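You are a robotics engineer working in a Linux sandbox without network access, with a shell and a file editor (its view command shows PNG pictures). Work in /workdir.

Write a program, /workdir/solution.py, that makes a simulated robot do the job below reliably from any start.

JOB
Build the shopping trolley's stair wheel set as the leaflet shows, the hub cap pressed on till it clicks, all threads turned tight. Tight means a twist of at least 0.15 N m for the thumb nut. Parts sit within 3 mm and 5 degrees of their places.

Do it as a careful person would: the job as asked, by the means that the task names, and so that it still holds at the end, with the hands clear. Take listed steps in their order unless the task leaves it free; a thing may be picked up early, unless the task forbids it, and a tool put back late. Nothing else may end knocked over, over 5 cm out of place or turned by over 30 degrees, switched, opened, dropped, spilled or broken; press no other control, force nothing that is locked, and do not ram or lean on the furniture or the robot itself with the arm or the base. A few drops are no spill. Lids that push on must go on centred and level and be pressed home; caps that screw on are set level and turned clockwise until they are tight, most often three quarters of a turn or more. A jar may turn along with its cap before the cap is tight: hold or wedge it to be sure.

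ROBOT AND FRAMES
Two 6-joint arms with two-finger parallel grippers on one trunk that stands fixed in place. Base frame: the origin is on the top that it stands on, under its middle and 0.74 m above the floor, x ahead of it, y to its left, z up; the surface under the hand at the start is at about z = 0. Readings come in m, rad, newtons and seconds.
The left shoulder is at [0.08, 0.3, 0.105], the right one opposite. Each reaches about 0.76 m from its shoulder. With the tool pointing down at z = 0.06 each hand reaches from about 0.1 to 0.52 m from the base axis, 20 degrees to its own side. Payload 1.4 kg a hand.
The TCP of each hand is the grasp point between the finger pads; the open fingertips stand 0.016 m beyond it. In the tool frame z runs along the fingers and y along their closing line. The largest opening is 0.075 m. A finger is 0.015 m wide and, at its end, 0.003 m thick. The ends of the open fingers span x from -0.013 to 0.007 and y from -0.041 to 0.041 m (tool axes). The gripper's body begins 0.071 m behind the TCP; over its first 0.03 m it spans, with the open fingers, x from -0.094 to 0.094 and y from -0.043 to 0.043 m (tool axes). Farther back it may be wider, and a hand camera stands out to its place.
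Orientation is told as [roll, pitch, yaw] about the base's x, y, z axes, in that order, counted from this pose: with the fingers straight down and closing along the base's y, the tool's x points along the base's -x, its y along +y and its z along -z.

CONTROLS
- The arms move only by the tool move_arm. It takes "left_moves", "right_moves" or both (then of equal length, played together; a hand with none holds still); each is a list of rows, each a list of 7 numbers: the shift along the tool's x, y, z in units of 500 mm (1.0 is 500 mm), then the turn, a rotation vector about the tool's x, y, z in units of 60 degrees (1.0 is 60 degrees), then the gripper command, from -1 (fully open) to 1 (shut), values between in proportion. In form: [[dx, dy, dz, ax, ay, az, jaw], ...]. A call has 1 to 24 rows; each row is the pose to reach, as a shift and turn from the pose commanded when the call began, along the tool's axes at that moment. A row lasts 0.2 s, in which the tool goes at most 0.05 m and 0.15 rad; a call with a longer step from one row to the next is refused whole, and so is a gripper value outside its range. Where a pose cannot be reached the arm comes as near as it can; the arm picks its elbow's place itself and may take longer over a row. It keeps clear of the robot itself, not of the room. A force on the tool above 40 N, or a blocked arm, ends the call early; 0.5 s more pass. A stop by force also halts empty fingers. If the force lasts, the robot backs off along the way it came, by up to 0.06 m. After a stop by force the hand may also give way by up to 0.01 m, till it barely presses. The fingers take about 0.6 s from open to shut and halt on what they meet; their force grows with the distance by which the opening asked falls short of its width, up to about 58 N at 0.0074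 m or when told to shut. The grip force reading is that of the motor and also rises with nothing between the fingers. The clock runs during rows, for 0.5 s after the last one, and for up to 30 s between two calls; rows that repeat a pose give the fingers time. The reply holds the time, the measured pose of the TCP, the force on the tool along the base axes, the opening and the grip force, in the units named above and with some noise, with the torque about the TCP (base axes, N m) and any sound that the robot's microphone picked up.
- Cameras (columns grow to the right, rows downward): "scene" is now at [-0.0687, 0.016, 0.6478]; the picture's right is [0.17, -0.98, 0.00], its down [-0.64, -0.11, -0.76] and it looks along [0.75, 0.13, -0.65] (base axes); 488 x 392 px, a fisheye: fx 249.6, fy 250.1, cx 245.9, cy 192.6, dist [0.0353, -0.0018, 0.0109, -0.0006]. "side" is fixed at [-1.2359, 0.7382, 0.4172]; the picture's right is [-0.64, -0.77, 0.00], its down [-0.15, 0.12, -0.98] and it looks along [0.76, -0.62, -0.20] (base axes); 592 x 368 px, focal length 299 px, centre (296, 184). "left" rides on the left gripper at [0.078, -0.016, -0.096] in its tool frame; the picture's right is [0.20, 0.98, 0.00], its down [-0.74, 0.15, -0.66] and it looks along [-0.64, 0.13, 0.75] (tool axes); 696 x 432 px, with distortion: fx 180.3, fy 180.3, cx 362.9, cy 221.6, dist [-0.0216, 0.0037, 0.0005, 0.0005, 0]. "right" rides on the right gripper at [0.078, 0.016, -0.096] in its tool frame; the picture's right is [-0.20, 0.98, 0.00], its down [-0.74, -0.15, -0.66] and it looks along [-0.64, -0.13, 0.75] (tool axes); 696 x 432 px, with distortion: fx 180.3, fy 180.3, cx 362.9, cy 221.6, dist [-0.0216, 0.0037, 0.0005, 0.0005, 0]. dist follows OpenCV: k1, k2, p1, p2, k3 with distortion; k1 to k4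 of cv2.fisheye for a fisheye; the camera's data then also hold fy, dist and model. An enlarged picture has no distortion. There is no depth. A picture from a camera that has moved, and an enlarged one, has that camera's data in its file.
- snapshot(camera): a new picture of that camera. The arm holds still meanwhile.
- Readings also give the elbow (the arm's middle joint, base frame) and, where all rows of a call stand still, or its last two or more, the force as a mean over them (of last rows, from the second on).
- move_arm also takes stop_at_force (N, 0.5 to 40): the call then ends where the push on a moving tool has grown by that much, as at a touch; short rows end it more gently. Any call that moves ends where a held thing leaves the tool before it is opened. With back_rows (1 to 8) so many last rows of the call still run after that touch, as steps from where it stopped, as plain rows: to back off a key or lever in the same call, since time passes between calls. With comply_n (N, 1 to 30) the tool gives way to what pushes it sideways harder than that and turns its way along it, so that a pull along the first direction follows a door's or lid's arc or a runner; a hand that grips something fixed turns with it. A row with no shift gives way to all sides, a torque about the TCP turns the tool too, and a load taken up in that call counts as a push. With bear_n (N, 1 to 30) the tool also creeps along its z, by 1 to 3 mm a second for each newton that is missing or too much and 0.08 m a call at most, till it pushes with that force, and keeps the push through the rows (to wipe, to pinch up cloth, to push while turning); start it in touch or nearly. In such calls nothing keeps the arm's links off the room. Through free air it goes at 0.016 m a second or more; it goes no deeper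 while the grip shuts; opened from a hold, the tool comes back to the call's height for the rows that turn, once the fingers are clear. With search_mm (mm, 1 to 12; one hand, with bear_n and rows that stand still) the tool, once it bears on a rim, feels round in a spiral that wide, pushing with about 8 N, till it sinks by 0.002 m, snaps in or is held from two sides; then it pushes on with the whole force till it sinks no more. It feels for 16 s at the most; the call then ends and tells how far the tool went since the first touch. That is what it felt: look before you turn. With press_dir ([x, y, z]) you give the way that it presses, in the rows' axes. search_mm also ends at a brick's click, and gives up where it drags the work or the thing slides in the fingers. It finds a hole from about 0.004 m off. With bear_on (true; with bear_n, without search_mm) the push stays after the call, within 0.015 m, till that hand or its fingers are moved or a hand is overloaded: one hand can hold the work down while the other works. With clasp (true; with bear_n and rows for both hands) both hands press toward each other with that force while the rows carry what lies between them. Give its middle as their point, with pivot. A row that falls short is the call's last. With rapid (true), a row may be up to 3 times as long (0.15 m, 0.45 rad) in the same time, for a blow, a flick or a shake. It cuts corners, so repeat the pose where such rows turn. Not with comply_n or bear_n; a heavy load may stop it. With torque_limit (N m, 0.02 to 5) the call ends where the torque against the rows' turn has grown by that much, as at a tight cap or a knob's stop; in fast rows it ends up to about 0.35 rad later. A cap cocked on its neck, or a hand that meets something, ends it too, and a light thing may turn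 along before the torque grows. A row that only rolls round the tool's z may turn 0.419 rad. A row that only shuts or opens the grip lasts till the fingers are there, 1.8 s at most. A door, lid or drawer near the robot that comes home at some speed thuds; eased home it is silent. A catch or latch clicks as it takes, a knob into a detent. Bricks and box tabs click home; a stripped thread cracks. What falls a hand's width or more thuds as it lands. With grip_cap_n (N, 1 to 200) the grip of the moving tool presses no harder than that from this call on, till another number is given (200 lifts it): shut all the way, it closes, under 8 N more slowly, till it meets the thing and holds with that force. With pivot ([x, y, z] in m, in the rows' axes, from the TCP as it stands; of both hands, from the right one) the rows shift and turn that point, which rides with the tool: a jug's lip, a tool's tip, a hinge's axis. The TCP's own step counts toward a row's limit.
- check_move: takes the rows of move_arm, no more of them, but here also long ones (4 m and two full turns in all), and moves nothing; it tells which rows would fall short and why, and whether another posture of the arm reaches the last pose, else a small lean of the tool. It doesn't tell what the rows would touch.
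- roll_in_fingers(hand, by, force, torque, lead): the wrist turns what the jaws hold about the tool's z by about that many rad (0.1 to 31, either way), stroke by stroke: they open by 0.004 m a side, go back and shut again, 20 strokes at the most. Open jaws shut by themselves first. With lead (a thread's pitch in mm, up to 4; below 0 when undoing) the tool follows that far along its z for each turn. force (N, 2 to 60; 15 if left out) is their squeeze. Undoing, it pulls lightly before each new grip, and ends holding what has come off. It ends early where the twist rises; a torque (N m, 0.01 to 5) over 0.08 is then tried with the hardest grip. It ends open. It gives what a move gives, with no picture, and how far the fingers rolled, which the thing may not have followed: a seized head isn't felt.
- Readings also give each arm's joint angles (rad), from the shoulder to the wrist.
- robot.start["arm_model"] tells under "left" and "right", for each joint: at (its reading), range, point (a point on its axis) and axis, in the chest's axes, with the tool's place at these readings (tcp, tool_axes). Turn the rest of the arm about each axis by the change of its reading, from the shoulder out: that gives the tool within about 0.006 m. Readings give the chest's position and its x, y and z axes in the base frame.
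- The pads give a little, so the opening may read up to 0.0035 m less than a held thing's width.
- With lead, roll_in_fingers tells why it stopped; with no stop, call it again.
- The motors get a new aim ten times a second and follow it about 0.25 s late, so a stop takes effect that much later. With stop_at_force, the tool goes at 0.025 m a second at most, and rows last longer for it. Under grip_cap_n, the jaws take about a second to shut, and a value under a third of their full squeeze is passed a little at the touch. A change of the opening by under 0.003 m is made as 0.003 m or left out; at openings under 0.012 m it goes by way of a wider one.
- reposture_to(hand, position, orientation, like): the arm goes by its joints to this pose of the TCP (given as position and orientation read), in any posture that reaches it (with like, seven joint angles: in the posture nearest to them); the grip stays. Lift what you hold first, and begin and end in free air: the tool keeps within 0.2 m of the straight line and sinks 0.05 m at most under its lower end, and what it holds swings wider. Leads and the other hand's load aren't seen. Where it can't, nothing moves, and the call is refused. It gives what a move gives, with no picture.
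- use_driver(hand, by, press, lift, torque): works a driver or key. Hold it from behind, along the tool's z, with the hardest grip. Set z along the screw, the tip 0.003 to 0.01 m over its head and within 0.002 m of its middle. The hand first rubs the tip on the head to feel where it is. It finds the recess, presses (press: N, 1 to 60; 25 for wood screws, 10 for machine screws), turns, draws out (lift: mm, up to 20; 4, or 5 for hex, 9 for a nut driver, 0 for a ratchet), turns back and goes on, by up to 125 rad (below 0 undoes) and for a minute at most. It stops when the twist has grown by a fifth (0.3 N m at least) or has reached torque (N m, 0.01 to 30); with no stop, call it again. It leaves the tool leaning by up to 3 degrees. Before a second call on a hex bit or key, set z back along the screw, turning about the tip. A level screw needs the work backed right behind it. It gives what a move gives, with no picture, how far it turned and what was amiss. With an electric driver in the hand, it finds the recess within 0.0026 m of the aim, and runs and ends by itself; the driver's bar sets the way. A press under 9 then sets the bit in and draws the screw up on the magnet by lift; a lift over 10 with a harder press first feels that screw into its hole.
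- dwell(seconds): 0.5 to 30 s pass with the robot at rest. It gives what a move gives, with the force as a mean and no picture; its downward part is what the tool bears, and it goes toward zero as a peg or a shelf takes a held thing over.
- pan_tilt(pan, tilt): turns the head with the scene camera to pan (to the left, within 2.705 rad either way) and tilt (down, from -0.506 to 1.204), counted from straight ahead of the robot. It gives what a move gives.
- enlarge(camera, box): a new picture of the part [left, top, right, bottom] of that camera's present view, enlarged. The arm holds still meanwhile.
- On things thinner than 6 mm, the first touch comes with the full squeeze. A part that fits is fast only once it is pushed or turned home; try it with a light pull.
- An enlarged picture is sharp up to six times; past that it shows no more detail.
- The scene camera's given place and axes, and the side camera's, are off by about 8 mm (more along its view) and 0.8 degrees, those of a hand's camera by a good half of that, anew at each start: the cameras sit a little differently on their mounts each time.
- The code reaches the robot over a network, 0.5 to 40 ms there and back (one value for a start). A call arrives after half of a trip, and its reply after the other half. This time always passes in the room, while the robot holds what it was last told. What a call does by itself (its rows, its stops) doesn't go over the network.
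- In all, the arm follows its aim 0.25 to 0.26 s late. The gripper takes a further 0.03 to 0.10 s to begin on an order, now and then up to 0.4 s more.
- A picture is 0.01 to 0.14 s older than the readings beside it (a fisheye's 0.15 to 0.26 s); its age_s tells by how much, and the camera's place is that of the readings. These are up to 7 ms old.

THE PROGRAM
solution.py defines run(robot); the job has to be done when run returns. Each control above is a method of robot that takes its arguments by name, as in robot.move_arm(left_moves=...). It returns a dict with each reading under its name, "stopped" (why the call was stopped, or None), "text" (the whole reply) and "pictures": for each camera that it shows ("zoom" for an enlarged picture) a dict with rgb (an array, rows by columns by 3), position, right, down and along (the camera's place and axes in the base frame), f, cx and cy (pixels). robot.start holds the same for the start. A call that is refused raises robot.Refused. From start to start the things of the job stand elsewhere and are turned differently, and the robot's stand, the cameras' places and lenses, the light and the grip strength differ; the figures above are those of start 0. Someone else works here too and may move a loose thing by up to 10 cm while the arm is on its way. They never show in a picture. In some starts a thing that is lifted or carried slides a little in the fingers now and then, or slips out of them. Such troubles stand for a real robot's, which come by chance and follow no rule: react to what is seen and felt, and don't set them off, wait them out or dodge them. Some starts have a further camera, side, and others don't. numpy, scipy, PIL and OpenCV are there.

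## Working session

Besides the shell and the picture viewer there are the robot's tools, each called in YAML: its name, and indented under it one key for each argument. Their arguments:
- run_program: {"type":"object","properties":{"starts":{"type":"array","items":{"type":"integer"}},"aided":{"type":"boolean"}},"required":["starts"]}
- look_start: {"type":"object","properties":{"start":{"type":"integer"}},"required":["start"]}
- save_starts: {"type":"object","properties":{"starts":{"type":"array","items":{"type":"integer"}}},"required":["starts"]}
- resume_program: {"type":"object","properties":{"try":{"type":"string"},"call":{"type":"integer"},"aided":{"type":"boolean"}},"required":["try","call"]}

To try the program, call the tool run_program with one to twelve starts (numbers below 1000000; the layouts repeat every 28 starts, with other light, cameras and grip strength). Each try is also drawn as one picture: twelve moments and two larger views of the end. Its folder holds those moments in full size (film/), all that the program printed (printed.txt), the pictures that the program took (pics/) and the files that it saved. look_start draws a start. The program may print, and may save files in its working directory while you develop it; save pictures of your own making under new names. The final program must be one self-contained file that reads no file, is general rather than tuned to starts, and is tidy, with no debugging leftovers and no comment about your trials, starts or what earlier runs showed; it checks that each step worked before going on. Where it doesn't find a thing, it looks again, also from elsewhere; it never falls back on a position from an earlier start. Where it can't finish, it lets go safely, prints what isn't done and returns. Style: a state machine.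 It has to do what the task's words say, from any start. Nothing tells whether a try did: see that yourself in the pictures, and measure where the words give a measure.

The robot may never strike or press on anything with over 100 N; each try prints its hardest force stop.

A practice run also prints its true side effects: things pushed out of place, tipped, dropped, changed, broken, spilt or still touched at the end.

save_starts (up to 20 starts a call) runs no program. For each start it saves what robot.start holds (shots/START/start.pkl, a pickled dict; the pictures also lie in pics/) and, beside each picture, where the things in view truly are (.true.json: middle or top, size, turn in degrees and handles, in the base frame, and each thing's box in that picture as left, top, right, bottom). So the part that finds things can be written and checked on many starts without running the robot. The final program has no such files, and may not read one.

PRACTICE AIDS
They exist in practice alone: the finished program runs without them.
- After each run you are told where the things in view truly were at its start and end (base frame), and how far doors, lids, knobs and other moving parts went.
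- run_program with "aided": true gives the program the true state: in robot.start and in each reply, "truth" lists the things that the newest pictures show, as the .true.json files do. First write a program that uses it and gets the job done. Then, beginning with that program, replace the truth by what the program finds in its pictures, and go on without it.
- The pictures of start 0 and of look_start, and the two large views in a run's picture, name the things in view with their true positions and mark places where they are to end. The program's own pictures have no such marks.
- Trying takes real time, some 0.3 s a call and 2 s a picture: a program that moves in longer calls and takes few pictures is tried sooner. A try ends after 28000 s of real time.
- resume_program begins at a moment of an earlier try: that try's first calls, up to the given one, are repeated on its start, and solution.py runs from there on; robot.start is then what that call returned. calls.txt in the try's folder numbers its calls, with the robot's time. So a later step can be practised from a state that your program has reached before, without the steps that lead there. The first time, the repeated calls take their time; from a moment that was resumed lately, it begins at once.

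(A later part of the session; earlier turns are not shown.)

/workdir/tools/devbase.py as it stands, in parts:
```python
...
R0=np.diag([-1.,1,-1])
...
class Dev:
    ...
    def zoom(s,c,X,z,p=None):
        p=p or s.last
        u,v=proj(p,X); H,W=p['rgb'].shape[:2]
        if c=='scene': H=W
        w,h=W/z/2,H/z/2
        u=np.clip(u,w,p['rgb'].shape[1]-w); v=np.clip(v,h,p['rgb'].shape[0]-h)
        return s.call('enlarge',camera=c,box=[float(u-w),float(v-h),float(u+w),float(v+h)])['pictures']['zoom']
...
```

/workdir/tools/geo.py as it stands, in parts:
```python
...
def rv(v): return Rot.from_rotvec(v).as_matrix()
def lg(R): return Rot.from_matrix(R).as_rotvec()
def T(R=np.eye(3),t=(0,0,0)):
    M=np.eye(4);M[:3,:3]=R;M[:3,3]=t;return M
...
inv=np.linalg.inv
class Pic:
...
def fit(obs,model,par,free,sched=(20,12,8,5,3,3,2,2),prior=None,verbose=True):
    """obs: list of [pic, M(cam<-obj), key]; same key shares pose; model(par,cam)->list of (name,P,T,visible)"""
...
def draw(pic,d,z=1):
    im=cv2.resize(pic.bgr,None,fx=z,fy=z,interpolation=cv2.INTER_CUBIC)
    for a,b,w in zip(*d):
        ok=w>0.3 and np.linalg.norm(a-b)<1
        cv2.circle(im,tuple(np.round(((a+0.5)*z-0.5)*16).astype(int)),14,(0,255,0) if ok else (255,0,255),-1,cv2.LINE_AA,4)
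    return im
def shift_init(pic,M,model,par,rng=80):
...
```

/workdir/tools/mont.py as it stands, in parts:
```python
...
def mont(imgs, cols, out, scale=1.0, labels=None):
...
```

run_program:
  starts: [0,17,3]
  aided: true

```text
start 0: the program ran to its end; ended at 80 s after 62 calls; force stops 0; side effects: none; picture: runs/007_start0/film.png
truly, at the start (base frame, m): axle plate middle [0.265, 0.342, 0.032], turned -99.0 degrees; spacer tube middle [0.121, 0.052, 0.033], turned 166.0 degrees; brass bush middle [0.157, 0.197, 0.033], turned 166.0 degrees; trolley wheel middle [0.134, 0.43, 0.02], turned 164.0 degrees; brass bush middle [0.145, 0.151, 0.033], turned 166.0 degrees; trolley wheel middle [0.229, 0.543, 0.02], turned 179.0 degrees; brass bush middle [0.134, 0.104, 0.033], turned 166.0 degrees; trolley wheel middle [0.454, 0.572, 0.02], turned -164.0 degrees; outer plate middle [0.349, 0.152, 0.01], turned -88.0 degrees; thumb nut middle [0.409, 0.379, 0.009], turned -166.0 degrees; thumb nut middle [0.368, 0.426, 0.009], turned -178.0 degrees; thumb nut middle [0.328, 0.475, 0.009], turned 157.0 degrees; hub cap middle [0.335, 0.037, 0.008], turned -156.0 degrees; centre post middle [0.42, -0.305, 0.04], turned 180.0 degrees; flan mould middle [0.35, -0.26, 0.025], turned 180.0 degrees; carrying knob middle [0.43, -0.22, 0.011], turned -180.0 degrees
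truly, at the end (base frame, m): axle plate middle [0.265, 0.342, 0.032], turned -99.0 degrees; spacer tube middle [0.121, 0.052, 0.033], turned 166.0 degrees; brass bush middle [0.157, 0.197, 0.033], turned 166.0 degrees; trolley wheel middle [0.134, 0.43, 0.02], turned 164.0 degrees; brass bush middle [0.145, 0.151, 0.033], turned 166.0 degrees; trolley wheel middle [0.229, 0.543, 0.02], turned 179.0 degrees; brass bush middle [0.134, 0.104, 0.033], turned 166.0 degrees; trolley wheel middle [0.454, 0.572, 0.02], turned -164.0 degrees; outer plate middle [0.349, 0.152, 0.01], turned -88.0 degrees; thumb nut middle [0.409, 0.379, 0.009], turned -166.0 degrees; thumb nut middle [0.368, 0.426, 0.009], turned -178.0 degrees; thumb nut middle [0.328, 0.475, 0.009], turned 157.0 degrees; hub cap middle [0.335, 0.037, 0.008], turned -156.0 degrees; centre post middle [0.42, -0.305, 0.04], turned 180.0 degrees; flan mould middle [0.35, -0.26, 0.025], turned 180.0 degrees; carrying knob middle [0.43, -0.22, 0.011], turned -180.0 degrees
30.579 ] err [-0.3  0.9 -1.8] [0.21 0.27 0.37] [2.1, -2.4, 0.5] 0.075 None
go 23.7 [358.7126 145.221  127.5909] err [-1.5 -0.7  0.7] [-0.31 -0.03 -0.31] [0.0, 0.6, -0.8] 0.075 None
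go 26.5 [324.9271 108.9479 129.0709] err [ 0.3  0.1 -0.8] [0.11 0.03 0.5 ] [0.7, -1.0, 1.0] 0.075 None
go 28.0 [369.4459 118.1723 119.1573] err [ 0.9  0.  -1.6] [ 0.23  0.11 -0.03] [1.0, -1.0, 0.5] 0.075 None
go 30.8 [290.6325 352.4108 113.4563] err [ 0.8 -1.3  0.8] [-0.14 -0.25  0.07] [-0.2, -0.5, 0.2] 0.075 None
go 32.1 [284.2755 304.3571 119.4664] err [1.3 0.4 3. ] [-0.18 -0.1   0.02] [0.8, -0.4, 0.8] 0.075 None
go 35.9 [241.0466 349.4762 132.5727] err [ 2.  -0.2  0.5] [-0.11 -0.13 -0.32] [0.4, -0.8, 0.5] 0.075 None
go 37.2 [243.0057 363.2877 111.3502] err [-1.2  0.6 -0.9] [ 0.55 -0.21 -0.08] [-0.5, -0.4, 1.2] 0.075 None
go 38.3 [260.86   347.479  114.5021] err [-2.6  0.2 -2.4] [ 0.37  0.17 -0.29] [-1.8, -0.3, -0.8] 0.075 None
go 41.1 [333.7659 137.2253 117.6357] err [-3.   0.2 -0.5] [-0.32  0.22  0.37] [-1.9, 1.4, 0.5] 0.075 None
go 44.4 [347.8051 116.6911 117.9368] err [-0.2  0.1  1.2] [-0.14 -0.25  0.26] [-1.2, 1.5, -0.5] 0.075 None
go 48.6 [348.8651 160.321  110.8889] err [-0.5 -1.4 -1.7] [ 0.27  0.42 -0.45] [1.3, -1.1, -0.2] 0.075 None
go 50.1 [346.1172 142.647  127.8939] err [ 0.2 -0.7 -0.5] [-0.13  0.24 -0.05] [1.7, -0.4, 0.4] 0.075 None
go 52.5 [355.2657 160.9152 118.6779] err [0.1 0.6 0.1] [-0.12 -0.17  0.16] [0.2, -0.9, 0.0] 0.075 None
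go 54.8 [268.0317 349.2604 116.031 ] err [ 1.7 -1.7 -1.1] [0.11 0.18 0.19] [2.0, 1.2, 1.9] 0.075 None
go 57.8 [254.8302 325.613  122.301 ] err [2.4 0.7 0.4] [ 0.27 -0.02  0.36] [0.7, 0.5, 0.8] 0.075 None
go 62.3 [252.394  382.6898 132.5308] err [ 0.1  0.  -0.6] [-0.19 -0.08 -0.47] [-1.2, -1.3, -1.4] 0.075 None
go 64.5 [280.0006 346.4306 108.9809] err [-1.4  0.3  1.8] [-0.13 -0.11  0.33] [1.4, 0.0, 0.3] 0.075 None
go 66.2 [287.1171 355.1116 109.4714] err [-1.3  0.6 -0.9] [0.13 0.09 0.24] [-1.6, -0.6, -0.8] 0.075 None
go 68.8 [381.5739 157.7072 127.0077] err [-0.8  0.3 -0.5] [-0.3  -0.07 -0.18] [-0.9, -0.1, -0.1] 0.075 None
go 72.9 [341.1838 109.51   134.2408] err [ 0.7 -0.7 -1. ] [0.2  0.31 0.4 ] [1.1, -0.3, -0.2] 0.075 None
go 75.7 [347.9406 142.3202 133.228 ] err [ 0.8 -0.7 -1.3] [ 0.15  0.   -0.46] [2.3, -1.0, 1.4] 0.075 None
go 78.4 [348.2509 137.5883 116.4294] err [ 0.2  0.9 -1.9] [0.21 0.26 0.56] [1.4, -0.8, 0.1] 0.075 None
go 80.2 [371.4565 154.1943 113.564 ] err [ 1.1 -1.3  0.2] [-0.08 -0.08 -0.28] [-2.8, 0.5, -0.6] 0.075 None

start 17: the program ran to its end; ended at 86 s after 62 calls; force stops 0; side effects: none; picture: runs/007_start17/film.png
truly, at the start (base frame, m): axle plate middle [0.301, -0.203, 0.032], turned -99.0 degrees; spacer tube middle [0.252, -0.531, 0.033], turned -164.0 degrees; brass bush middle [0.21, -0.387, 0.033], turned -164.0 degrees; trolley wheel middle [0.131, -0.061, 0.02], turned -160.0 degrees; brass bush middle [0.223, -0.433, 0.033], turned -164.0 degrees; trolley wheel middle [0.26, 0.077, 0.02], turned 168.0 degrees; brass bush middle [0.237, -0.479, 0.033], turned -164.0 degrees; trolley wheel middle [0.372, 0.045, 0.02], turned 168.0 degrees; outer plate middle [0.376, -0.383, 0.01], turned -81.0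 degrees; thumb nut middle [0.43, -0.106, 0.009], turned -170.0 degrees; thumb nut middle [0.285, -0.021, 0.009], turned 178.0 degrees; thumb nut middle [0.317, -0.08, 0.009], turned 157.0 degrees; hub cap middle [0.359, -0.494, 0.008], turned -169.0 degrees; flan mould middle [0.26, -0.67, 0.025], turned 180.0 degrees; flan mould middle [0.26, -0.76, 0.025], turned 180.0 degrees; flan mould middle [0.35, -0.67, 0.025], turned 180.0 degrees
truly, at the end (base frame, m): axle plate middle [0.301, -0.203, 0.032], turned -99.0 degrees; spacer tube middle [0.252, -0.531, 0.033], turned -164.0 degrees; brass bush middle [0.21, -0.387, 0.033], turned -164.0 degrees; trolley wheel middle [0.131, -0.061, 0.02], turned -160.0 degrees; brass bush middle [0.223, -0.433, 0.033], turned -164.0 degrees; trolley wheel middle [0.26, 0.077, 0.02], turned 168.0 degrees; brass bush middle [0.237, -0.479, 0.033], turned -164.0 degrees; trolley wheel middle [0.372, 0.045, 0.02], turned 168.0 degrees; outer plate middle [0.376, -0.383, 0.01], turned -81.0 degrees; thumb nut middle [0.43, -0.106, 0.009], turned -170.0 degrees; thumb nut middle [0.285, -0.021, 0.009], turned 178.0 degrees; thumb nut middle [0.317, -0.08, 0.009], turned 157.0 degrees; hub cap middle [0.359, -0.494, 0.008], turned -169.0 degrees; peg board middle [0.232, -0.462, 0.012], turned -74.0 degrees; flan mould middle [0.35, -0.67, 0.025], turned 180.0 degrees; leaflet middle [0.589, -0.16, 0.133], turned -85.0 degrees
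 [2.6 8.7 0.6] [ 0.1  -0.41  7.  ] [0.3, 1.6, 0.0] 0.0749 None
go 27.1 [ 371.6619 -436.8398  119.4664] err [2.4 8.5 1.3] [0.14 0.11 6.05] [-1.1, -0.1, -0.2] 0.0749 None
go 30.8 [ 355.6709 -376.4349  132.5727] err [-3.   6.2 -0.5] [-0.15  0.01  6.23] [1.4, 0.3, 0.9] 0.0749 None
go 33.3 [ 275.6479 -183.3537  111.3502] err [-27.7  -4.    0.7] [0.45 0.09 6.86] [0.7, 0.6, 0.7] 0.0749 None
go 34.5 [ 296.1027 -195.613   114.5021] err [-28.   -0.9  -0.9] [-0.07  0.14  6.42] [-2.5, -0.5, -0.8] 0.0749 None
go 36.2 [ 297.2919 -209.5858  117.6357] err [-21.5  -2.3  -0.4] [-0.14 -0.03  6.85] [1.3, 0.6, 1.4] 0.0749 None
go 39.5 [ 322.1211 -211.0905  117.9368] err [-22.    1.7  -0.6] [ 0.05 -0.15  7.16] [-1.7, -0.2, -0.9] 0.0749 None
go 43.7 [ 288.3099 -183.4952  110.8889] err [-25.2  -3.6  -0.2] [0.14 0.09 6.28] [1.0, 0.2, 0.4] 0.0749 None
go 46.2 [ 374.9312 -391.3129  127.8939] err [-4.3  7.8  0.3] [-0.22  0.15  6.38] [-1.3, 1.5, -0.3] 0.0749 None
go 48.5 [ 379.861  -371.4857  118.6779] err [-5.   8.5  0.2] [ 0.04 -0.17  6.89] [-1.5, 0.6, -0.4] 0.0749 None
go 50.1 [ 379.1804 -389.6844  116.031 ] err [-3.1 10.   0.5] [-0.12 -0.17  6.96] [-0.9, -0.1, -0.9] 0.0749 None
go 53.0 [ 356.1829 -403.988   122.301 ] err [ 0.6  8.1 -0.7] [0.22 0.17 7.2 ] [0.6, -0.7, 0.6] 0.0749 None
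go 57.6 [ 381.6759 -352.8627  132.5308] err [-6.9  7.8 -1. ] [-0.23  0.18  6.25] [-1.1, 0.4, -0.1] 0.0749 None
go 59.7 [ 315.1102 -193.1269  108.9809] err [-24.1  -0.3  -0.5] [-0.06  0.4   6.7 ] [2.5, 0.7, 1.2] 0.0749 None
go 61.4 [ 320.5105 -183.2862  109.4714] err [-26.2   0.2  -0.2] [ 0.11 -0.14  7.08] [-1.6, -1.1, -1.6] 0.0749 None
go 64.4 [ 310.4346 -159.2631  127.0077] err [-27.1  -0.5  -0.8] [-0.29  0.11  6.37] [0.7, 0.2, 0.5] 0.0749 None
go 68.5 [ 323.7322 -220.7244  134.2408] err [-20.4   3.3  -1.5] [-0.17 -0.19  7.01] [0.3, 0.8, 1.6] 0.0749 None
go 71.2 [ 301.9609 -195.2652  133.228 ] err [-23.5  -1.3  -0.3] [0.24 0.12 6.15] [1.3, 0.6, 0.7] 0.0749 None
go 75.2 [ 378.12   -395.7822  116.4294] err [-1.7  9.5  1.3] [-0.23  0.12  7.  ] [-1.6, 1.5, -0.8] 0.0749 None
go 76.9 [ 397.1301 -374.5013  113.564 ] err [-5.3 10.9  0.2] [-0.18 -0.09  6.22] [-2.0, 0.4, -0.8] 0.0749 None
go 80.4 [ 364.8685 -350.1226  123.9095] err [-4.7  6.  -0.9] [-0.25  0.05  6.26] [1.5, -1.1, 0.6] 0.0749 None
go 84.0 [ 375.1743 -404.3862  119.3122] err [-0.2 10.1  0.9] [ 0.19 -0.25  6.91] [-1.2, 0.6, -0.1] 0.0749 None
go 85.9 [ 384.8634 -396.3673  123.1541] err [-1.   9.8 -1.3] [0.1  0.05 7.04] [1.0, -0.7, 0.5] 0.0749 None

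start 3: the program ran to its end; ended at 80 s after 62 calls; force stops 0; side effects: none; picture: runs/007_start3/film.png
truly, at the start (base frame, m): axle plate middle [0.329, 0.292, 0.032], turned -99.0 degrees; spacer tube middle [0.094, 0.023, 0.033], turned 145.0 degrees; brass bush middle [0.18, 0.146, 0.033], turned 145.0 degrees; trolley wheel middle [0.155, 0.465, 0.02], turned 158.0 degrees; brass bush middle [0.153, 0.107, 0.033], turned 145.0 degrees; trolley wheel middle [0.181, 0.614, 0.02], turned -175.0 degrees; brass bush middle [0.125, 0.068, 0.033], turned 145.0 degrees; trolley wheel middle [0.281, 0.448, 0.02], turned -175.0 degrees; outer plate middle [0.321, 0.112, 0.01], turned -112.0 degrees; thumb nut middle [0.366, 0.484, 0.009], turned 171.0 degrees; thumb nut middle [0.364, 0.398, 0.009], turned -175.0 degrees; thumb nut middle [0.421, 0.401, 0.009], turned -151.0 degrees; hub cap middle [0.446, 0.087, 0.008], turned -150.0 degrees; centre post middle [0.42, -0.305, 0.04], turned 180.0 degrees; flan mould middle [0.35, -0.26, 0.025], turned 180.0 degrees; carrying knob middle [0.43, -0.22, 0.011], turned -180.0 degrees
truly, at the end (base frame, m): axle plate middle [0.329, 0.292, 0.032], turned -99.0 degrees; spacer tube middle [0.094, 0.023, 0.033], turned 145.0 degrees; brass bush middle [0.18, 0.146, 0.033], turned 145.0 degrees; trolley wheel middle [0.155, 0.465, 0.02], turned 158.0 degrees; brass bush middle [0.153, 0.107, 0.033], turned 145.0 degrees; trolley wheel middle [0.181, 0.614, 0.02], turned -175.0 degrees; brass bush middle [0.125, 0.068, 0.033], turned 145.0 degrees; trolley wheel middle [0.281, 0.448, 0.02], turned -175.0 degrees; outer plate middle [0.321, 0.112, 0.01], turned -112.0 degrees; thumb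 nut middle [0.366, 0.484, 0.009], turned 171.0 degrees; thumb nut middle [0.364, 0.398, 0.009], turned -175.0 degrees; thumb nut middle [0.421, 0.401, 0.009], turned -151.0 degrees; hub cap middle [0.446, 0.087, 0.008], turned -150.0 degrees; centre post middle [0.42, -0.305, 0.04], turned 180.0 degrees; flan mould middle [0.35, -0.26, 0.025], turned 180.0 degrees; carrying knob middle [0.43, -0.22, 0.011], turned -180.0 degrees
.4] [0.26 0.29 0.21] [-0.7, 0.7, -1.1] 0.0749 None
go 23.8 [330.6894 107.998  127.5909] err [-0.9 -0.9 -0.1] [-0.1   0.05 -0.36] [0.1, -1.1, -0.4] 0.0749 None
go 26.6 [292.1997  76.7611 129.0709] err [ 0.6  0.1 -1. ] [0.08 0.41 0.22] [0.4, -1.1, 0.2] 0.0749 None
go 28.2 [337.5676  79.7221 119.1573] err [-0.2 -0.4 -1.2] [ 0.23  0.13 -0.04] [0.9, -1.2, 0.6] 0.0749 None
go 30.8 [355.3673 292.0987 113.4563] err [-0.5 -0.7  0.3] [ 0.05 -0.24 -0.14] [-2.7, -1.0, -1.6] 0.0749 None
go 32.1 [337.2598 247.1356 119.4664] err [ 1.5 -0.3 -0.8] [-0.11 -0.13 -0.07] [2.7, -0.3, 0.0] 0.0749 None
go 35.9 [306.6093 301.5875 132.5727] err [ 0.4 -0.7 -0.4] [-0.07 -0.01 -0.41] [1.0, 0.4, 0.6] 0.0749 None
go 37.3 [311.9416 314.4779 111.3502] err [-0.8  0.2  1.3] [ 0.16 -0.17 -0.07] [-0.7, -0.9, -1.1] 0.0749 None
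go 38.5 [325.3036 294.7259 114.5021] err [-0.7 -0.2 -0.6] [ 0.12 -0.28  0.12] [-1.0, 0.7, -0.5] 0.0749 None
go 41.3 [304.8749 103.5393 117.6357] err [-1.   0.8 -0. ] [-0.19  0.18  0.17] [-0.3, 0.7, 0.0] 0.0749 None
go 44.6 [315.9306  81.2565 117.9368] err [0.1 0.4 0.8] [-0.29 -0.23  0.09] [-1.1, 1.3, -0.1] 0.0749 None
go 48.8 [323.0313 124.3177 110.8889] err [-0.2 -0.7 -1.9] [ 0.21  0.35 -0.5 ] [1.8, -1.3, 0.8] 0.0749 None
go 50.4 [317.8588 107.1957 127.8939] err [-0.3  0.2 -0.5] [0.1  0.38 0.05] [1.9, -0.3, 1.0] 0.0749 None
go 52.8 [329.4524 124.0185 118.6779] err [-0.5 -0.2 -0.2] [ 0.05 -0.41  0.22] [-1.5, 0.5, -0.8] 0.0749 None
go 55.0 [332.693  294.6677 116.031 ] err [-0.2  0.4  0.2] [0.27 0.11 0.09] [0.6, 0.1, -0.5] 0.0749 None
go 57.9 [314.0255 275.0463 122.301 ] err [ 0.8  0.2 -0.4] [0.12 0.1  0.34] [1.2, 0.3, 0.2] 0.0749 None
go 62.5 [325.8599 330.9358 132.5308] err [ 0.3 -0.4  0.1] [-0.   -0.26 -0.39] [0.5, -1.1, 0.7] 0.0749 None
go 64.7 [343.5822 288.9504 108.9809] err [-1.2  0.   0.6] [0.   0.   0.41] [-0.9, 0.3, -0.8] 0.0749 None
go 66.5 [352.6339 295.589  109.4714] err [-0.   0.9  0.2] [ 0.03 -0.29  0.15] [-1.9, -0.7, -0.3] 0.0749 None
go 68.7 [355.0614 117.1929 127.0077] err [-0.3 -0.6  0.7] [-0.3  -0.29 -0.12] [-2.7, 1.5, -0.8] 0.0749 None
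go 72.8 [308.3773  75.0631 134.2408] err [ 1.  -0.5 -1.7] [0.07 0.25 0.46] [1.7, -0.4, 1.0] 0.0749 None
go 75.6 [319.6192 106.6191 133.228 ] err [-0.2 -0.6 -1.6] [ 0.2   0.14 -0.16] [0.5, -0.6, -0.1] 0.0749 None
go 78.4 [319.2702 101.8899 116.4294] err [-0.2 -0.6 -1.3] [0.23 0.29 0.4 ] [0.3, -0.4, 1.3] 0.0749 None
go 80.2 [344.5546 115.1171 113.564 ] err [-0.4 -0.1  0.6] [-0.03 -0.24 -0.44] [-0.6, 1.6, -1.4] 0.0749 None
```

```bash
cd /workdir; head -12 runs/007_start17/printed.txt | cut -c1-140; python3 - <<'E'
import pickle
L=pickle.load(open('runs/007_start17/log.pkl','rb'))
for n,k,r,p in L:
    if n=='move_arm':
        ex=[l for l in r['text'].split('\n') if not l.startswith(('t:','left_','right_','chest','head')) and 'joints allow' not in l]
        if ex: print(r['t'],ex,r['stopped'],r['right_joint angles'],[k for k in r if not k.startswith(('left_','right_','chest','head'))])
E
cat > /tmp/t2.py <<'E'
import sys,glob; sys.path.insert(0,'tools')
from geo import *; from mont import mont
pr=dict(R=60,rt=13.7,ri=25.9,th=6.6,zb=0.5,rh=4.5,zh=7,rb=13.1,hb=19,rc=4.7)
pa=dict(R=60,rt=13.7,ri=25.9,th=6.6,zb=0.5,rtip=2.8,hp=64,rp=4,rs=8,hs=15,rc=4.7)
res={}
for st in (0,17,3):
    R=f'runs/007_start{st}/'; L=pickle.load(open(R+'log.pkl','rb')); tr={t['name']:t for t in L[0][2]['truth']}
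    def hub(t):
        a=np.radians(t['yaw']+90); return T(rv([0,0,a]),(np.array(t['centre'])*1000-15*np.array([np.cos(a),np.sin(a),0]))*[1,1,0])
    A,O=hub(tr['axle plate']),hub(tr['outer plate']); h='left' if A[1,3]>0 else 'right'
    files=sorted(glob.glob(R+'pics/*zoom.png')); rd=[L[i-1][2] if L[i-1][0]=='move_arm' else L[i-2][2] for i in range(len(L)) if L[i][0]=='enlarge']
    ims=[];out=[];Ecorr=np.eye(4)
    for k,f in enumerate(files):
        p=Pic(f[:-4]); isA=(k//5)%2==0; W,model,par=(A,axle,pa) if isA else (O,red,pr)
        best=None
        for C in ([Ecorr] if k else [np.eye(4)]):
            M=shift_init(p,C@inv(p.T)@W,model,par,14 if k else 30); o=[[p,M,0]]
            _,dr,sd,q=fit(o,model,par,[],sched=(30,20,20,12,12,8,5,3,3,2),verbose=False)
        E=p.T@o[0][1]
        if q>0.7: Ecorr=o[0][1]@inv(W)@p.T
        print(st,k,'%.2f'%q,(E[:3,3]-W[:3,3]).round(1),np.degrees(lg(E[:3,:3]@W[:3,:3].T)).round(2),np.array(rd[k][h+'_joint angles'])[[0,1,3,4,5,6]].round(2)) if st==0 else print('%.2f'%q,end=' ')
        out.append((f[:-4],isA,o[0][1],q,rd[k],W))
    res[st]=(h,L[0][2],out)
pickle.dump(res,open('/tmp/fits.pkl','wb'))
E
time python3 /tmp/t2.py
```

```text
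go 3.2 [ 333.8858 -190.5584  117.6998] err [-1.   1.4  0.2] [0.35 0.03 0.  ] [-5.4, -3.6, -2.2] 0.0749 None
go 5.5 [ 272.5046 -193.8622  121.1443] err [ 1.8 -0.2  0.1] [-0.26 -0.2  -0.25] [1.6, 0.8, 0.5] 0.0749 None
go 8.4 [ 308.9738 -222.4924  117.0934] err [-0.5 -0.   0.5] [-0.11  0.06  0.22] [-1.0, -0.7, -1.1] 0.0749 None
go 10.0 [ 299.327  -205.6174  134.4221] err [ 1.1 -0.6  0.1] [-0.03  0.31  0.26] [1.5, -0.5, 0.5] 0.0749 None
go 14.1 [ 307.1987 -187.822   134.0978] err [ 0.4 -1.1  0.6] [ 0.23  0.1  -0.39] [3.8, 2.9, 1.9] 0.0749 None
go 19.5 [ 370.1001 -386.8092  130.579 ] err [-3.6  8.9  0.6] [-0.19 -0.17  6.82] [0.3, -0.4, 1.1] 0.0749 None
go 22.8 [ 386.6583 -386.0455  127.5909] err [-3.4  9.   0.5] [-0.23  0.17  6.45] [-1.9, 0.1, -1.8] 0.0749 None
go 25.7 [ 361.6277 -428.8318  129.0709] err [2.6 8.7 0.6] [ 0.1  -0.41  7.  ] [0.3, 1.6, 0.0] 0.0749 None
go 27.1 [ 371.6619 -436.8398  119.4664] err [2.4 8.5 1.3] [0.14 0.11 6.05] [-1.1, -0.1, -0.2] 0.0749 None
go 30.8 [ 355.6709 -376.4349  132.5727] err [-3.   6.2 -0.5] [-0.15  0.01  6.23] [1.4, 0.3, 0.9] 0.0749 None
go 33.3 [ 275.6479 -183.3537  111.3502] err [-27.7  -4.    0.7] [0.45 0.09 6.86] [0.7, 0.6, 0.7] 0.0749 None
go 34.5 [ 296.1027 -195.613   114.5021] err [-28.   -0.9  -0.9] [-0.07  0.14  6.42] [-2.5, -0.5, -0.8] 0.0749 None
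0 0 0.39 [-2.8 11.5  3.8] [ 3.44  2.43 -2.42] [-0.25  0.18  1.69  1.4   1.47  0.  ]
0 1 0.56 [-11.2   7.4   1.6] [ 5.81  1.42 -3.4 ] [-0.42 -0.19  2.01  1.32  1.57  0.59]
0 2 0.71 [ 1.9 11.5  9.7] [ 2.85  2.22 -4.91] [-0.05 -0.08  1.94  1.28  1.57 -0.22]
0 3 0.78 [ 0.1 12.5  9.4] [ 3.43  2.18 -4.06] [-0.07 -0.26  2.    1.24  1.57 -0.55]
0 4 0.74 [-13.4   8.5   5.6] [ 2.34  2.69 -4.65] [-0.4  -0.11  1.89  1.35  1.57  0.93]
0 5 0.96 [ 9.  11.9  8.4] [ 3.07 -0.06 -4.63] [0.47 0.48 1.19 1.46 1.57 0.01]
0 6 0.98 [11.9  5.2  9.2] [ 2.96 -0.76 -4.59] [ 0.59  0.26  1.51  1.37  1.53 -1.01]
0 7 0.99 [ 8.5 12.6  7.8] [ 2.85  0.07 -4.37] [0.46 0.42 1.31 1.42 1.57 0.18]
0 8 0.97 [15.7  3.4 12.2] [ 2.99 -0.82 -4.63] [ 0.7   0.35  1.4   1.39  1.57 -0.63]
0 9 1.00 [13.   9.4 10.1] [ 3.43 -0.94 -3.62] [ 0.58  0.25  1.56  1.09  1.52 -0.64]
0 10 0.77 [-1.3 12.3  9.9] [ 2.98  2.46 -4.7 ] [-0.14  0.01  1.86  1.27  1.57 -0.45]
0 11 0.68 [ 5.4 12.6 11.6] [ 3.11  1.85 -4.89] [ 0.05 -0.03  1.86  1.3   1.57 -0.4 ]
0 12 0.76 [-13.    7.9   5.6] [ 2.45  3.23 -4.45] [-0.36 -0.24  1.99  1.35  1.65  0.8 ]
0 13 0.74 [-12.7   6.3   5. ] [ 2.15  3.19 -4.56] [-0.45 -0.17  2.04  1.27  1.58  0.56]
0 14 0.71 [-10.6   7.4   6.1] [ 2.38  2.93 -4.83] [-0.36 -0.13  2.    1.28  1.58  0.66]
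0 15 1.00 [ 7.6 11.7  6.9] [ 3.46 -0.19 -4.09] [0.5  0.15 1.68 1.14 1.62 0.46]
0 16 0.96 [14.6  4.5 11.2] [ 3.1  -0.74 -4.79] [ 0.66  0.38  1.4   1.36  1.57 -0.78]
0 17 0.99 [ 2.5 12.7  5.2] [ 2.81  0.2  -4.45] [0.36 0.32 1.52 1.31 1.57 0.74]
0 18 0.96 [ 2.  13.7  5.2] [ 3.76 -0.14 -4.17] [0.44 0.16 1.63 1.23 1.67 1.12]
0 19 0.98 [ 4.7 13.1  6.3] [ 2.91  0.27 -4.38] [0.39 0.36 1.42 1.36 1.57 0.37]
0 20 0.74 [-6.4 11.   7.5] [ 2.58  2.72 -4.86] [-0.26 -0.05  1.91  1.28  1.57  0.18]
0 21 0.82 [2.5 9.6 8.2] [ 3.28  1.81 -4.6 ] [-0.11 -0.23  2.02  1.28  1.41 -0.81]
0 22 0.77 [-17.4   5.    4.5] [ 1.98  3.34 -4.57] [-0.56 -0.13  1.92  1.35  1.57  0.79]
0 23 0.75 [-7.6 10.4  7. ] [ 2.59  2.67 -4.88] [-0.29 -0.03  1.92  1.26  1.57  0.4 ]
0 24 0.70 [-5.7 10.9  8.1] [ 2.36  2.77 -5.03] [-0.28  0.08  1.82  1.31  1.51 -0.03]
0 25 0.97 [ 0.3 15.   4.8] [ 3.07  0.42 -4.43] [0.31 0.4  1.34 1.4  1.57 0.93]
0 26 0.96 [15.4  5.7 11.8] [ 3.13 -0.77 -4.61] [ 0.67  0.42  1.28  1.44  1.57 -0.57]
0 27 1.00 [ 8.4 12.4  8. ] [ 2.82  0.16 -4.48] [0.47 0.42 1.29 1.46 1.57 0.26]
0 28 0.98 [11.7  5.7 10.1] [ 2.94 -0.36 -4.71] [ 0.59  0.37  1.43  1.35  1.57 -0.62]
0 29 0.98 [ 9.4 10.6  8.7] [ 2.93  0.06 -4.36] [ 0.48  0.45  1.32  1.37  1.57 -0.31]
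0.78 0.65 0.75 0.76 0.68 0.96 0.96 0.91 0.91 0.92 0.61 0.62 0.67 0.76 0.66 0.94 0.93 0.93 0.96 0.90 0.54 0.73 0.71 0.78 0.65 0.97 0.98 0.90 0.96 0.92 0.76 0.67 0.73 0.83 0.73 0.97 0.98 0.96 0.98 0.99 0.83 0.73 0.74 0.75 0.66 1.00 0.96 0.99 0.95 0.97 0.67 0.79 0.81 0.75 0.77 0.97 0.96 0.99 0.99 0.98 
real	0m14.567s
user	0m14.411s
sys	0m0.328s
```

```bash
cd /workdir; cat > /tmp/t3.py <<'E'
import sys,glob; sys.path.insert(0,'tools')
from geo import *; from mont import mont
pr=dict(R=60,rt=13.7,ri=25.9,th=6.6,zb=0.5,rh=4.5,zh=7,rb=13.1,hb=19,rc=4.7)
pa=dict(R=60,rt=13.7,ri=25.9,th=6.6,zb=0.5,rtip=2.8,hp=64,rp=4,rs=8,hs=15,rc=4.7)
res=pickle.load(open('/tmp/fits.pkl','rb'))
for isA,model,par in ((False,red,pr),(True,axle,pa)):
    obs=[];ref=[]
    for st in res:
        for i,o in enumerate(res[st][2]):
            if o[1]==isA and o[3]>0.6: obs.append([Pic(o[0]),o[2],len(obs)]); ref.append((st,i))
    par,dr,sd,q=fit(obs,model,par,[k for k in par if k not in('R','zb')],sched=(8,6,5,4,4,3,3,2,2))
    for (st,i),o in zip(ref,obs):
        a=list(res[st][2][i]); a[2]=o[1]; a[3]=1; res[st][2][i]=a
    print(q)
mont([draw(obs[i][0],dr[i],1.4) for i in (2,17)],2,'view/a.png')
pickle.dump(res,open('/tmp/fits2.pkl','wb'))
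E
time python3 /tmp/t3.py
```

```text
rt=13.95(0.01) ri=26.19(0.01) th=4.91(0.11) rh=4.25(0.01) zh=6.11(0.09) rb=13.10(0.01) hb=17.22(0.08) rc=4.41(0.01)
bore:1.00/+0.01/0.18 boss:1.00/+0.00/0.13 bot:1.00/-0.00/0.19 hole:0.99/+0.02/0.22 top:1.00/-0.00/0.15
0.982409381663113
rt=13.84(0.02) ri=26.09(0.02) th=5.00(0.11) rtip=3.47(0.01) hp=62.20(0.09) rp=3.99(0.01) rs=7.93(0.01) hs=17.69(0.09) rc=4.49(0.01)
bore:0.99/+0.01/0.24 bot:0.94/+0.01/0.21 pin:0.90/+0.01/0.45 spig:0.98/+0.00/0.24 tip:0.98/-0.00/0.39 top:0.92/-0.02/0.21
0.8231891348088531
real	0m16.788s
user	0m21.745s
sys	0m0.311s
```

View /workdir/view/a.png

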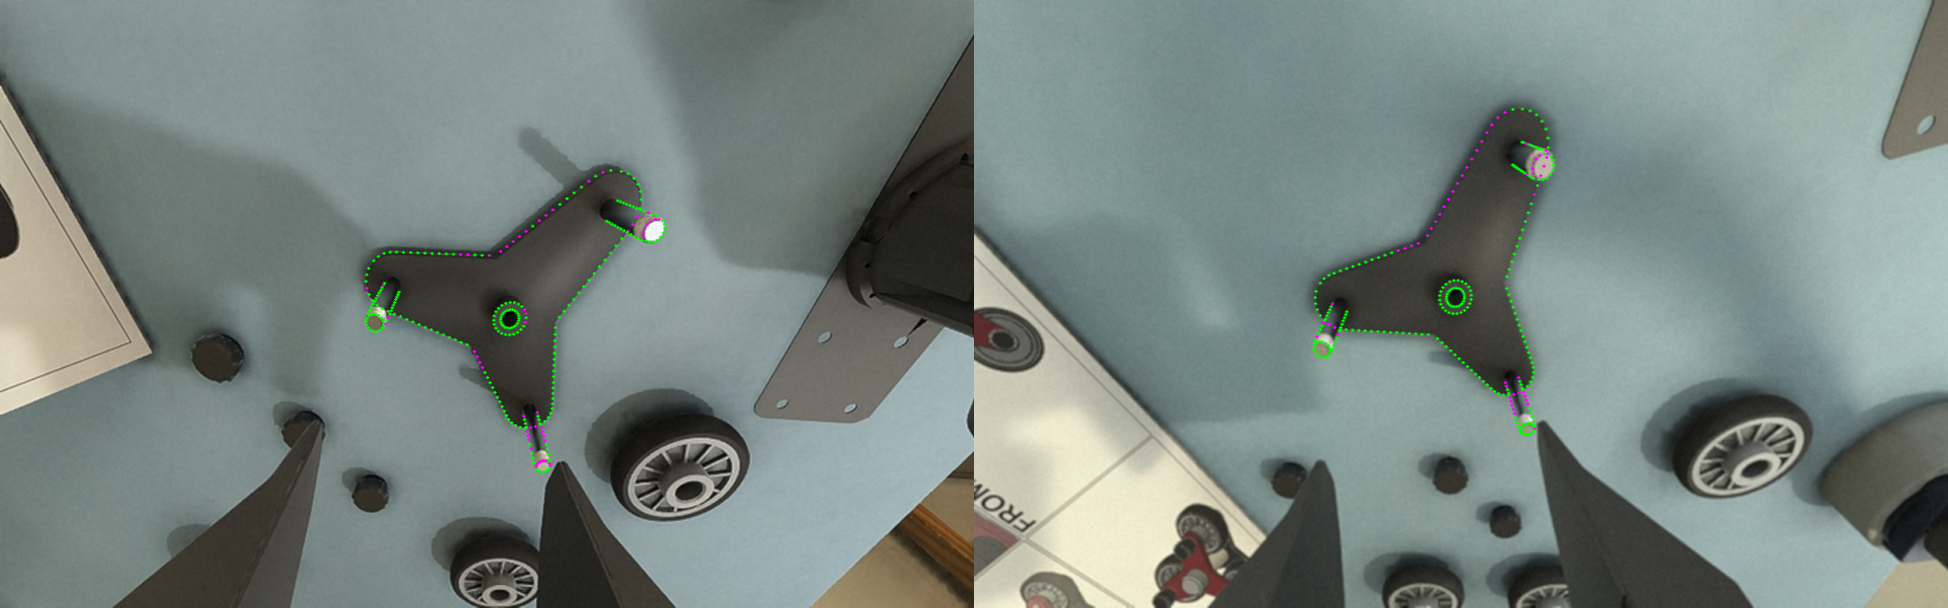

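```bash
cd /workdir; cat > /tmp/t4.py <<'E'
import sys,glob; sys.path.insert(0,'tools')
from geo import *; from kin import Kin,R0
from scipy.optimize import least_squares
res=pickle.load(open('/tmp/fits2.pkl','rb'))
def grav(K,q):
    x,R,P,A=K.fk(q)
    coms=[(1,(P[1]+P[2])/2,1.4),(2,(P[2]+P[3])/2,1.0),(3,(P[3]+P[4])/2,0.45),(4,P[5],0.4),(5,x+R@[-0.03,0,-0.1],0.7)]
    return np.array([sum(A[j]@np.cross(c-P[j],[0,0,-9.8*m]) for l,c,m in coms if l>=j) for j in range(6)])
for st,(h,s0,out) in res.items():
    K=Kin(s0['arm_model'][h],np.array(s0['chest position']))
    D=[];qp=None
    for f,isA,M,q,rd,W in out:
        Tt=T(Rot.from_euler('xyz',rd[h+'_orientation']).as_matrix()@R0,np.array(rd[h+'_position'])*1000)
        q=np.array(rd[h+'_joint angles'])[[0,1,3,4,5,6]]; x,R,P,A=K.fk(q); p=Pic(f)
        D.append(dict(isA=isA,M=M,W=W,q=q,Tt=Tt,Tc=p.T,fk=T(R,x*1000),g=grav(K,q),dir=np.sign(q-qp) if qp is not None else 0*q)); qp=q
    print(st,'fk-read',np.std([d['fk'][:3,3]-d['Tt'][:3,3] for d in D],0),np.mean([d['fk'][:3,3]-d['Tt'][:3,3] for d in D],0),'mount',np.mean([(inv(d['Tt'])@d['Tc'])[:3,3] for d in D],0),np.std([(inv(d['Tt'])@d['Tc'])[:3,3] for d in D],0))
    print(' grav',np.mean([d['g'] for d in D],0),np.std([d['g'] for d in D],0))
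    for mode in ('off','off+flex','off+flex+play','off+flex+base','all'):
        def resid(x,full=False):
            r=[];ee=[]
            for d in D:
                dq=np.radians(x[:6]+('flex' in mode or mode=='all')*x[20:26]*d['g']+('play' in mode or mode=='all')*x[26:32]*d['dir'])
                a,R,_,_=K.fk(d['q']+dq); Tt=T(R,a*1000)@inv(d['fk'])@d['Tt']
                if 'base' in mode or mode=='all': Tt=T(rv(np.radians([x[32],x[33],0])))@Tt
                Tc=Tt@inv(d['Tt'])@d['Tc']@T(rv(np.radians(x[9:12])),x[6:9])
                o=x[12:15] if d['isA'] else x[15:18]
                W=d['W']@T(rv([0,0,np.radians(o[2])]),[o[0],o[1],x[18]+(x[19] if d['isA'] else 0)])
                E=Tc@d['M']; e=np.r_[E[:3,3]-W[:3,3],np.degrees(lg(E[:3,:3]@W[:3,:3].T))]; ee.append(e); r.append(e/[.4,.4,.4,.2,.2,.15])
            if full: return np.array(ee)
            return np.r_[np.concatenate(r),x/np.r_[[4]*6,[4]*3,[.5]*3,[.7,.7,.5]*2,1.5,1,[.3,.3,.3,2,2,2],[.5]*6,.5,.5]]
        s=least_squares(resid,np.zeros(34),loss='soft_l1',f_scale=2); x=s.x; e=resid(x,True)
        print(' ',mode,'rms',e.std(0).round(2),'dq',x[:6].round(2),'mnt',x[6:12].round(2),'z',x[18:20].round(1),'flex',x[20:26].round(2) if 'flex' in mode or mode=='all' else '','play',x[26:32].round(2) if mode in('all','off+flex+play') else '',x[32:].round(2))
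E
time python3 /tmp/t4.py
```

```text
0 fk-read [0.261 0.192 0.187] [-0.037 -0.088  0.1  ] mount [ 78.398 -16.078 -96.35 ] [0.255 0.28  0.166]
 grav [ 0.     6.13   5.099  0.04   0.009 -0.   ] [0.    1.992 0.115 0.111 0.045 0.004]
  off rms [0.38 0.55 1.13 0.77 0.27 0.55] dq [-2.22 -0.53  0.34 -1.3  -3.23  3.13] mnt [-2.9  -5.83  1.52 -0.13  0.15  0.22] z [ 4.8 -1.8] flex  play  [0. 0.]
  off+flex rms [0.37 0.52 1.14 0.79 0.27 0.54] dq [-2.09 -1.57  0.9  -1.11 -3.26  3.18] mnt [-2.94 -7.61  3.67 -0.05  0.2   0.27] z [ 3.2 -1.6] flex [ 0.    0.08 -0.07  0.52  1.56  0.45] play  [0. 0.]
  off+flex+play rms [0.34 0.4  1.15 0.78 0.26 0.53] dq [-2.13 -1.43  0.18 -0.8  -3.26  3.16] mnt [-2.93 -7.98  4.13 -0.03  0.22  0.26] z [ 3.8 -1.3] flex [-0.    0.08 -0.02  0.44  1.83  0.49] play [-0.08 -0.03 -0.01 -0.03 -0.01 -0.03] [0. 0.]
  off+flex+base rms [0.35 0.5  1.14 0.66 0.25 0.55] dq [-2.01 -0.27  0.46 -0.95 -3.33  3.28] mnt [-2.5  -9.44  4.71 -0.16  0.18  0.22] z [ 2.4 -1. ] flex [ 0.    0.07 -0.05  0.67  3.43  0.48] play  [-0.05 -1.02]
  all rms [0.32 0.4  1.14 0.66 0.25 0.53] dq [-2.04 -0.2  -0.19 -0.65 -3.33  3.23] mnt [-2.53 -9.91  5.26 -0.14  0.21  0.22] z [ 2.9 -0.8] flex [ 0.    0.07 -0.    0.6   3.7   0.5 ] play [-0.08 -0.02 -0.01 -0.03 -0.01 -0.04] [-0.06 -1.02]
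17 fk-read [0.169 0.195 0.189] [-0.201  0.003 -0.122] mount [ 78.232  16.377 -96.643] [0.248 0.15  0.157]
 grav [ 0.     6.561  5.095  0.032 -0.01   0.   ] [0.    1.326 0.095 0.094 0.049 0.004]
  off rms [0.51 0.53 1.37 1.16 1.   0.14] dq [-0.54 -0.51  1.65 -2.67 -1.37  0.06] mnt [ -2.37   3.42 -15.04   0.07  -0.02   0.12] z [ 0.8 -0.2] flex  play  [0. 0.]
  off+flex rms [0.52 0.53 1.35 1.18 1.02 0.14] dq [-0.56 -1.01  3.91 -2.45 -1.37  0.03] mnt [ -2.34   2.38 -13.73   0.1   -0.02   0.12] z [ 0.6 -0.3] flex [ 0.    0.03 -0.44  0.81  0.41  0.09] play  [0. 0.]
  off+flex+play rms [0.47 0.4  1.35 1.18 1.   0.1 ] dq [-0.57 -0.82  3.55 -2.45 -1.37 -0.  ] mnt [ -2.32   2.4  -13.36   0.07  -0.01   0.12] z [ 0.2 -0.2] flex [-0.    0.02 -0.39  0.78  0.42  0.48] play [-0.09 -0.   -0.    0.01 -0.04 -0.03] [0. 0.]
  off+flex+base rms [0.51 0.53 1.31 1.05 1.01 0.14] dq [-0.69  0.32  2.27 -2.08 -1.49 -0.08] mnt [ -2.5   -0.72 -11.77  -0.04   0.02   0.13] z [ 0.4 -0.4] flex [ 0.    0.04 -0.25  0.96  2.24 -0.  ] play  [-0.13 -1.1 ]
  all rms [0.47 0.4  1.31 1.06 1.01 0.1 ] dq [-0.7   0.47  2.01 -2.11 -1.48 -0.11] mnt [ -2.47  -0.56 -11.56  -0.05   0.02   0.13] z [ 0.1 -0.4] flex [ 0.    0.03 -0.21  0.94  2.25  0.35] play [-0.09  0.    0.    0.01 -0.01 -0.03] [-0.12 -1.08]
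3 fk-read [0.167 0.249 0.27 ] [-0.013  0.008 -0.004] mount [ 78.173 -15.986 -96.355] [0.313 0.204 0.176]
 grav [ 0.     6.981  5.101  0.039  0.009 -0.   ] [0.    1.144 0.112 0.11  0.046 0.004]
  off rms [0.46 0.58 0.18 0.46 0.23 0.17] dq [ 0.43 -0.24  1.24 -0.54  1.39  0.55] mnt [-0.67  6.66  0.01  0.55 -0.16 -0.22] z [ 2.1 -0.6] flex  play  [0. 0.]
  off+flex rms [0.33 0.65 0.2  0.45 0.21 0.17] dq [ 0.4   0.23 -0.72 -0.06  1.4   0.48] mnt [-0.68  4.83  1.98  0.45 -0.2  -0.23] z [ 1.  -0.4] flex [ 0.   -0.02  0.24  0.33 -2.24 -0.32] play  [0. 0.]
  off+flex+play rms [0.32 0.34 0.2  0.45 0.22 0.1 ] dq [ 0.44  0.43 -1.47  0.1   1.4   0.63] mnt [-0.47  4.8   2.34  0.5  -0.18 -0.23] z [ 1.2 -0.3] flex [-0.   -0.02  0.31  0.24 -1.69 -0.18] play [-0.13 -0.01  0.01 -0.01 -0.   -0.02] [0. 0.]
  off+flex+base rms [0.36 0.57 0.23 0.22 0.22 0.17] dq [ 0.2   1.99 -0.34  0.08  1.06  0.52] mnt [-0.26  3.32  2.6   0.33 -0.22 -0.23] z [0.6 0.5] flex [ 0.   -0.07  0.09  0.52 -0.41 -0.16] play  [-0.01 -1.17]
  all rms [0.31 0.29 0.25 0.23 0.23 0.1 ] dq [ 0.18  2.51 -1.24  0.17  1.01  0.61] mnt [-0.08  3.35  2.8   0.36 -0.2  -0.23] z [0.7 0.8] flex [-0.   -0.1   0.18  0.39 -0.34  0.03] play [-0.13  0.02  0.01 -0.   -0.01 -0.02] [ 0.05 -1.17]
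real	0m39.298s
user	0m39.329s
sys	0m0.096s
```

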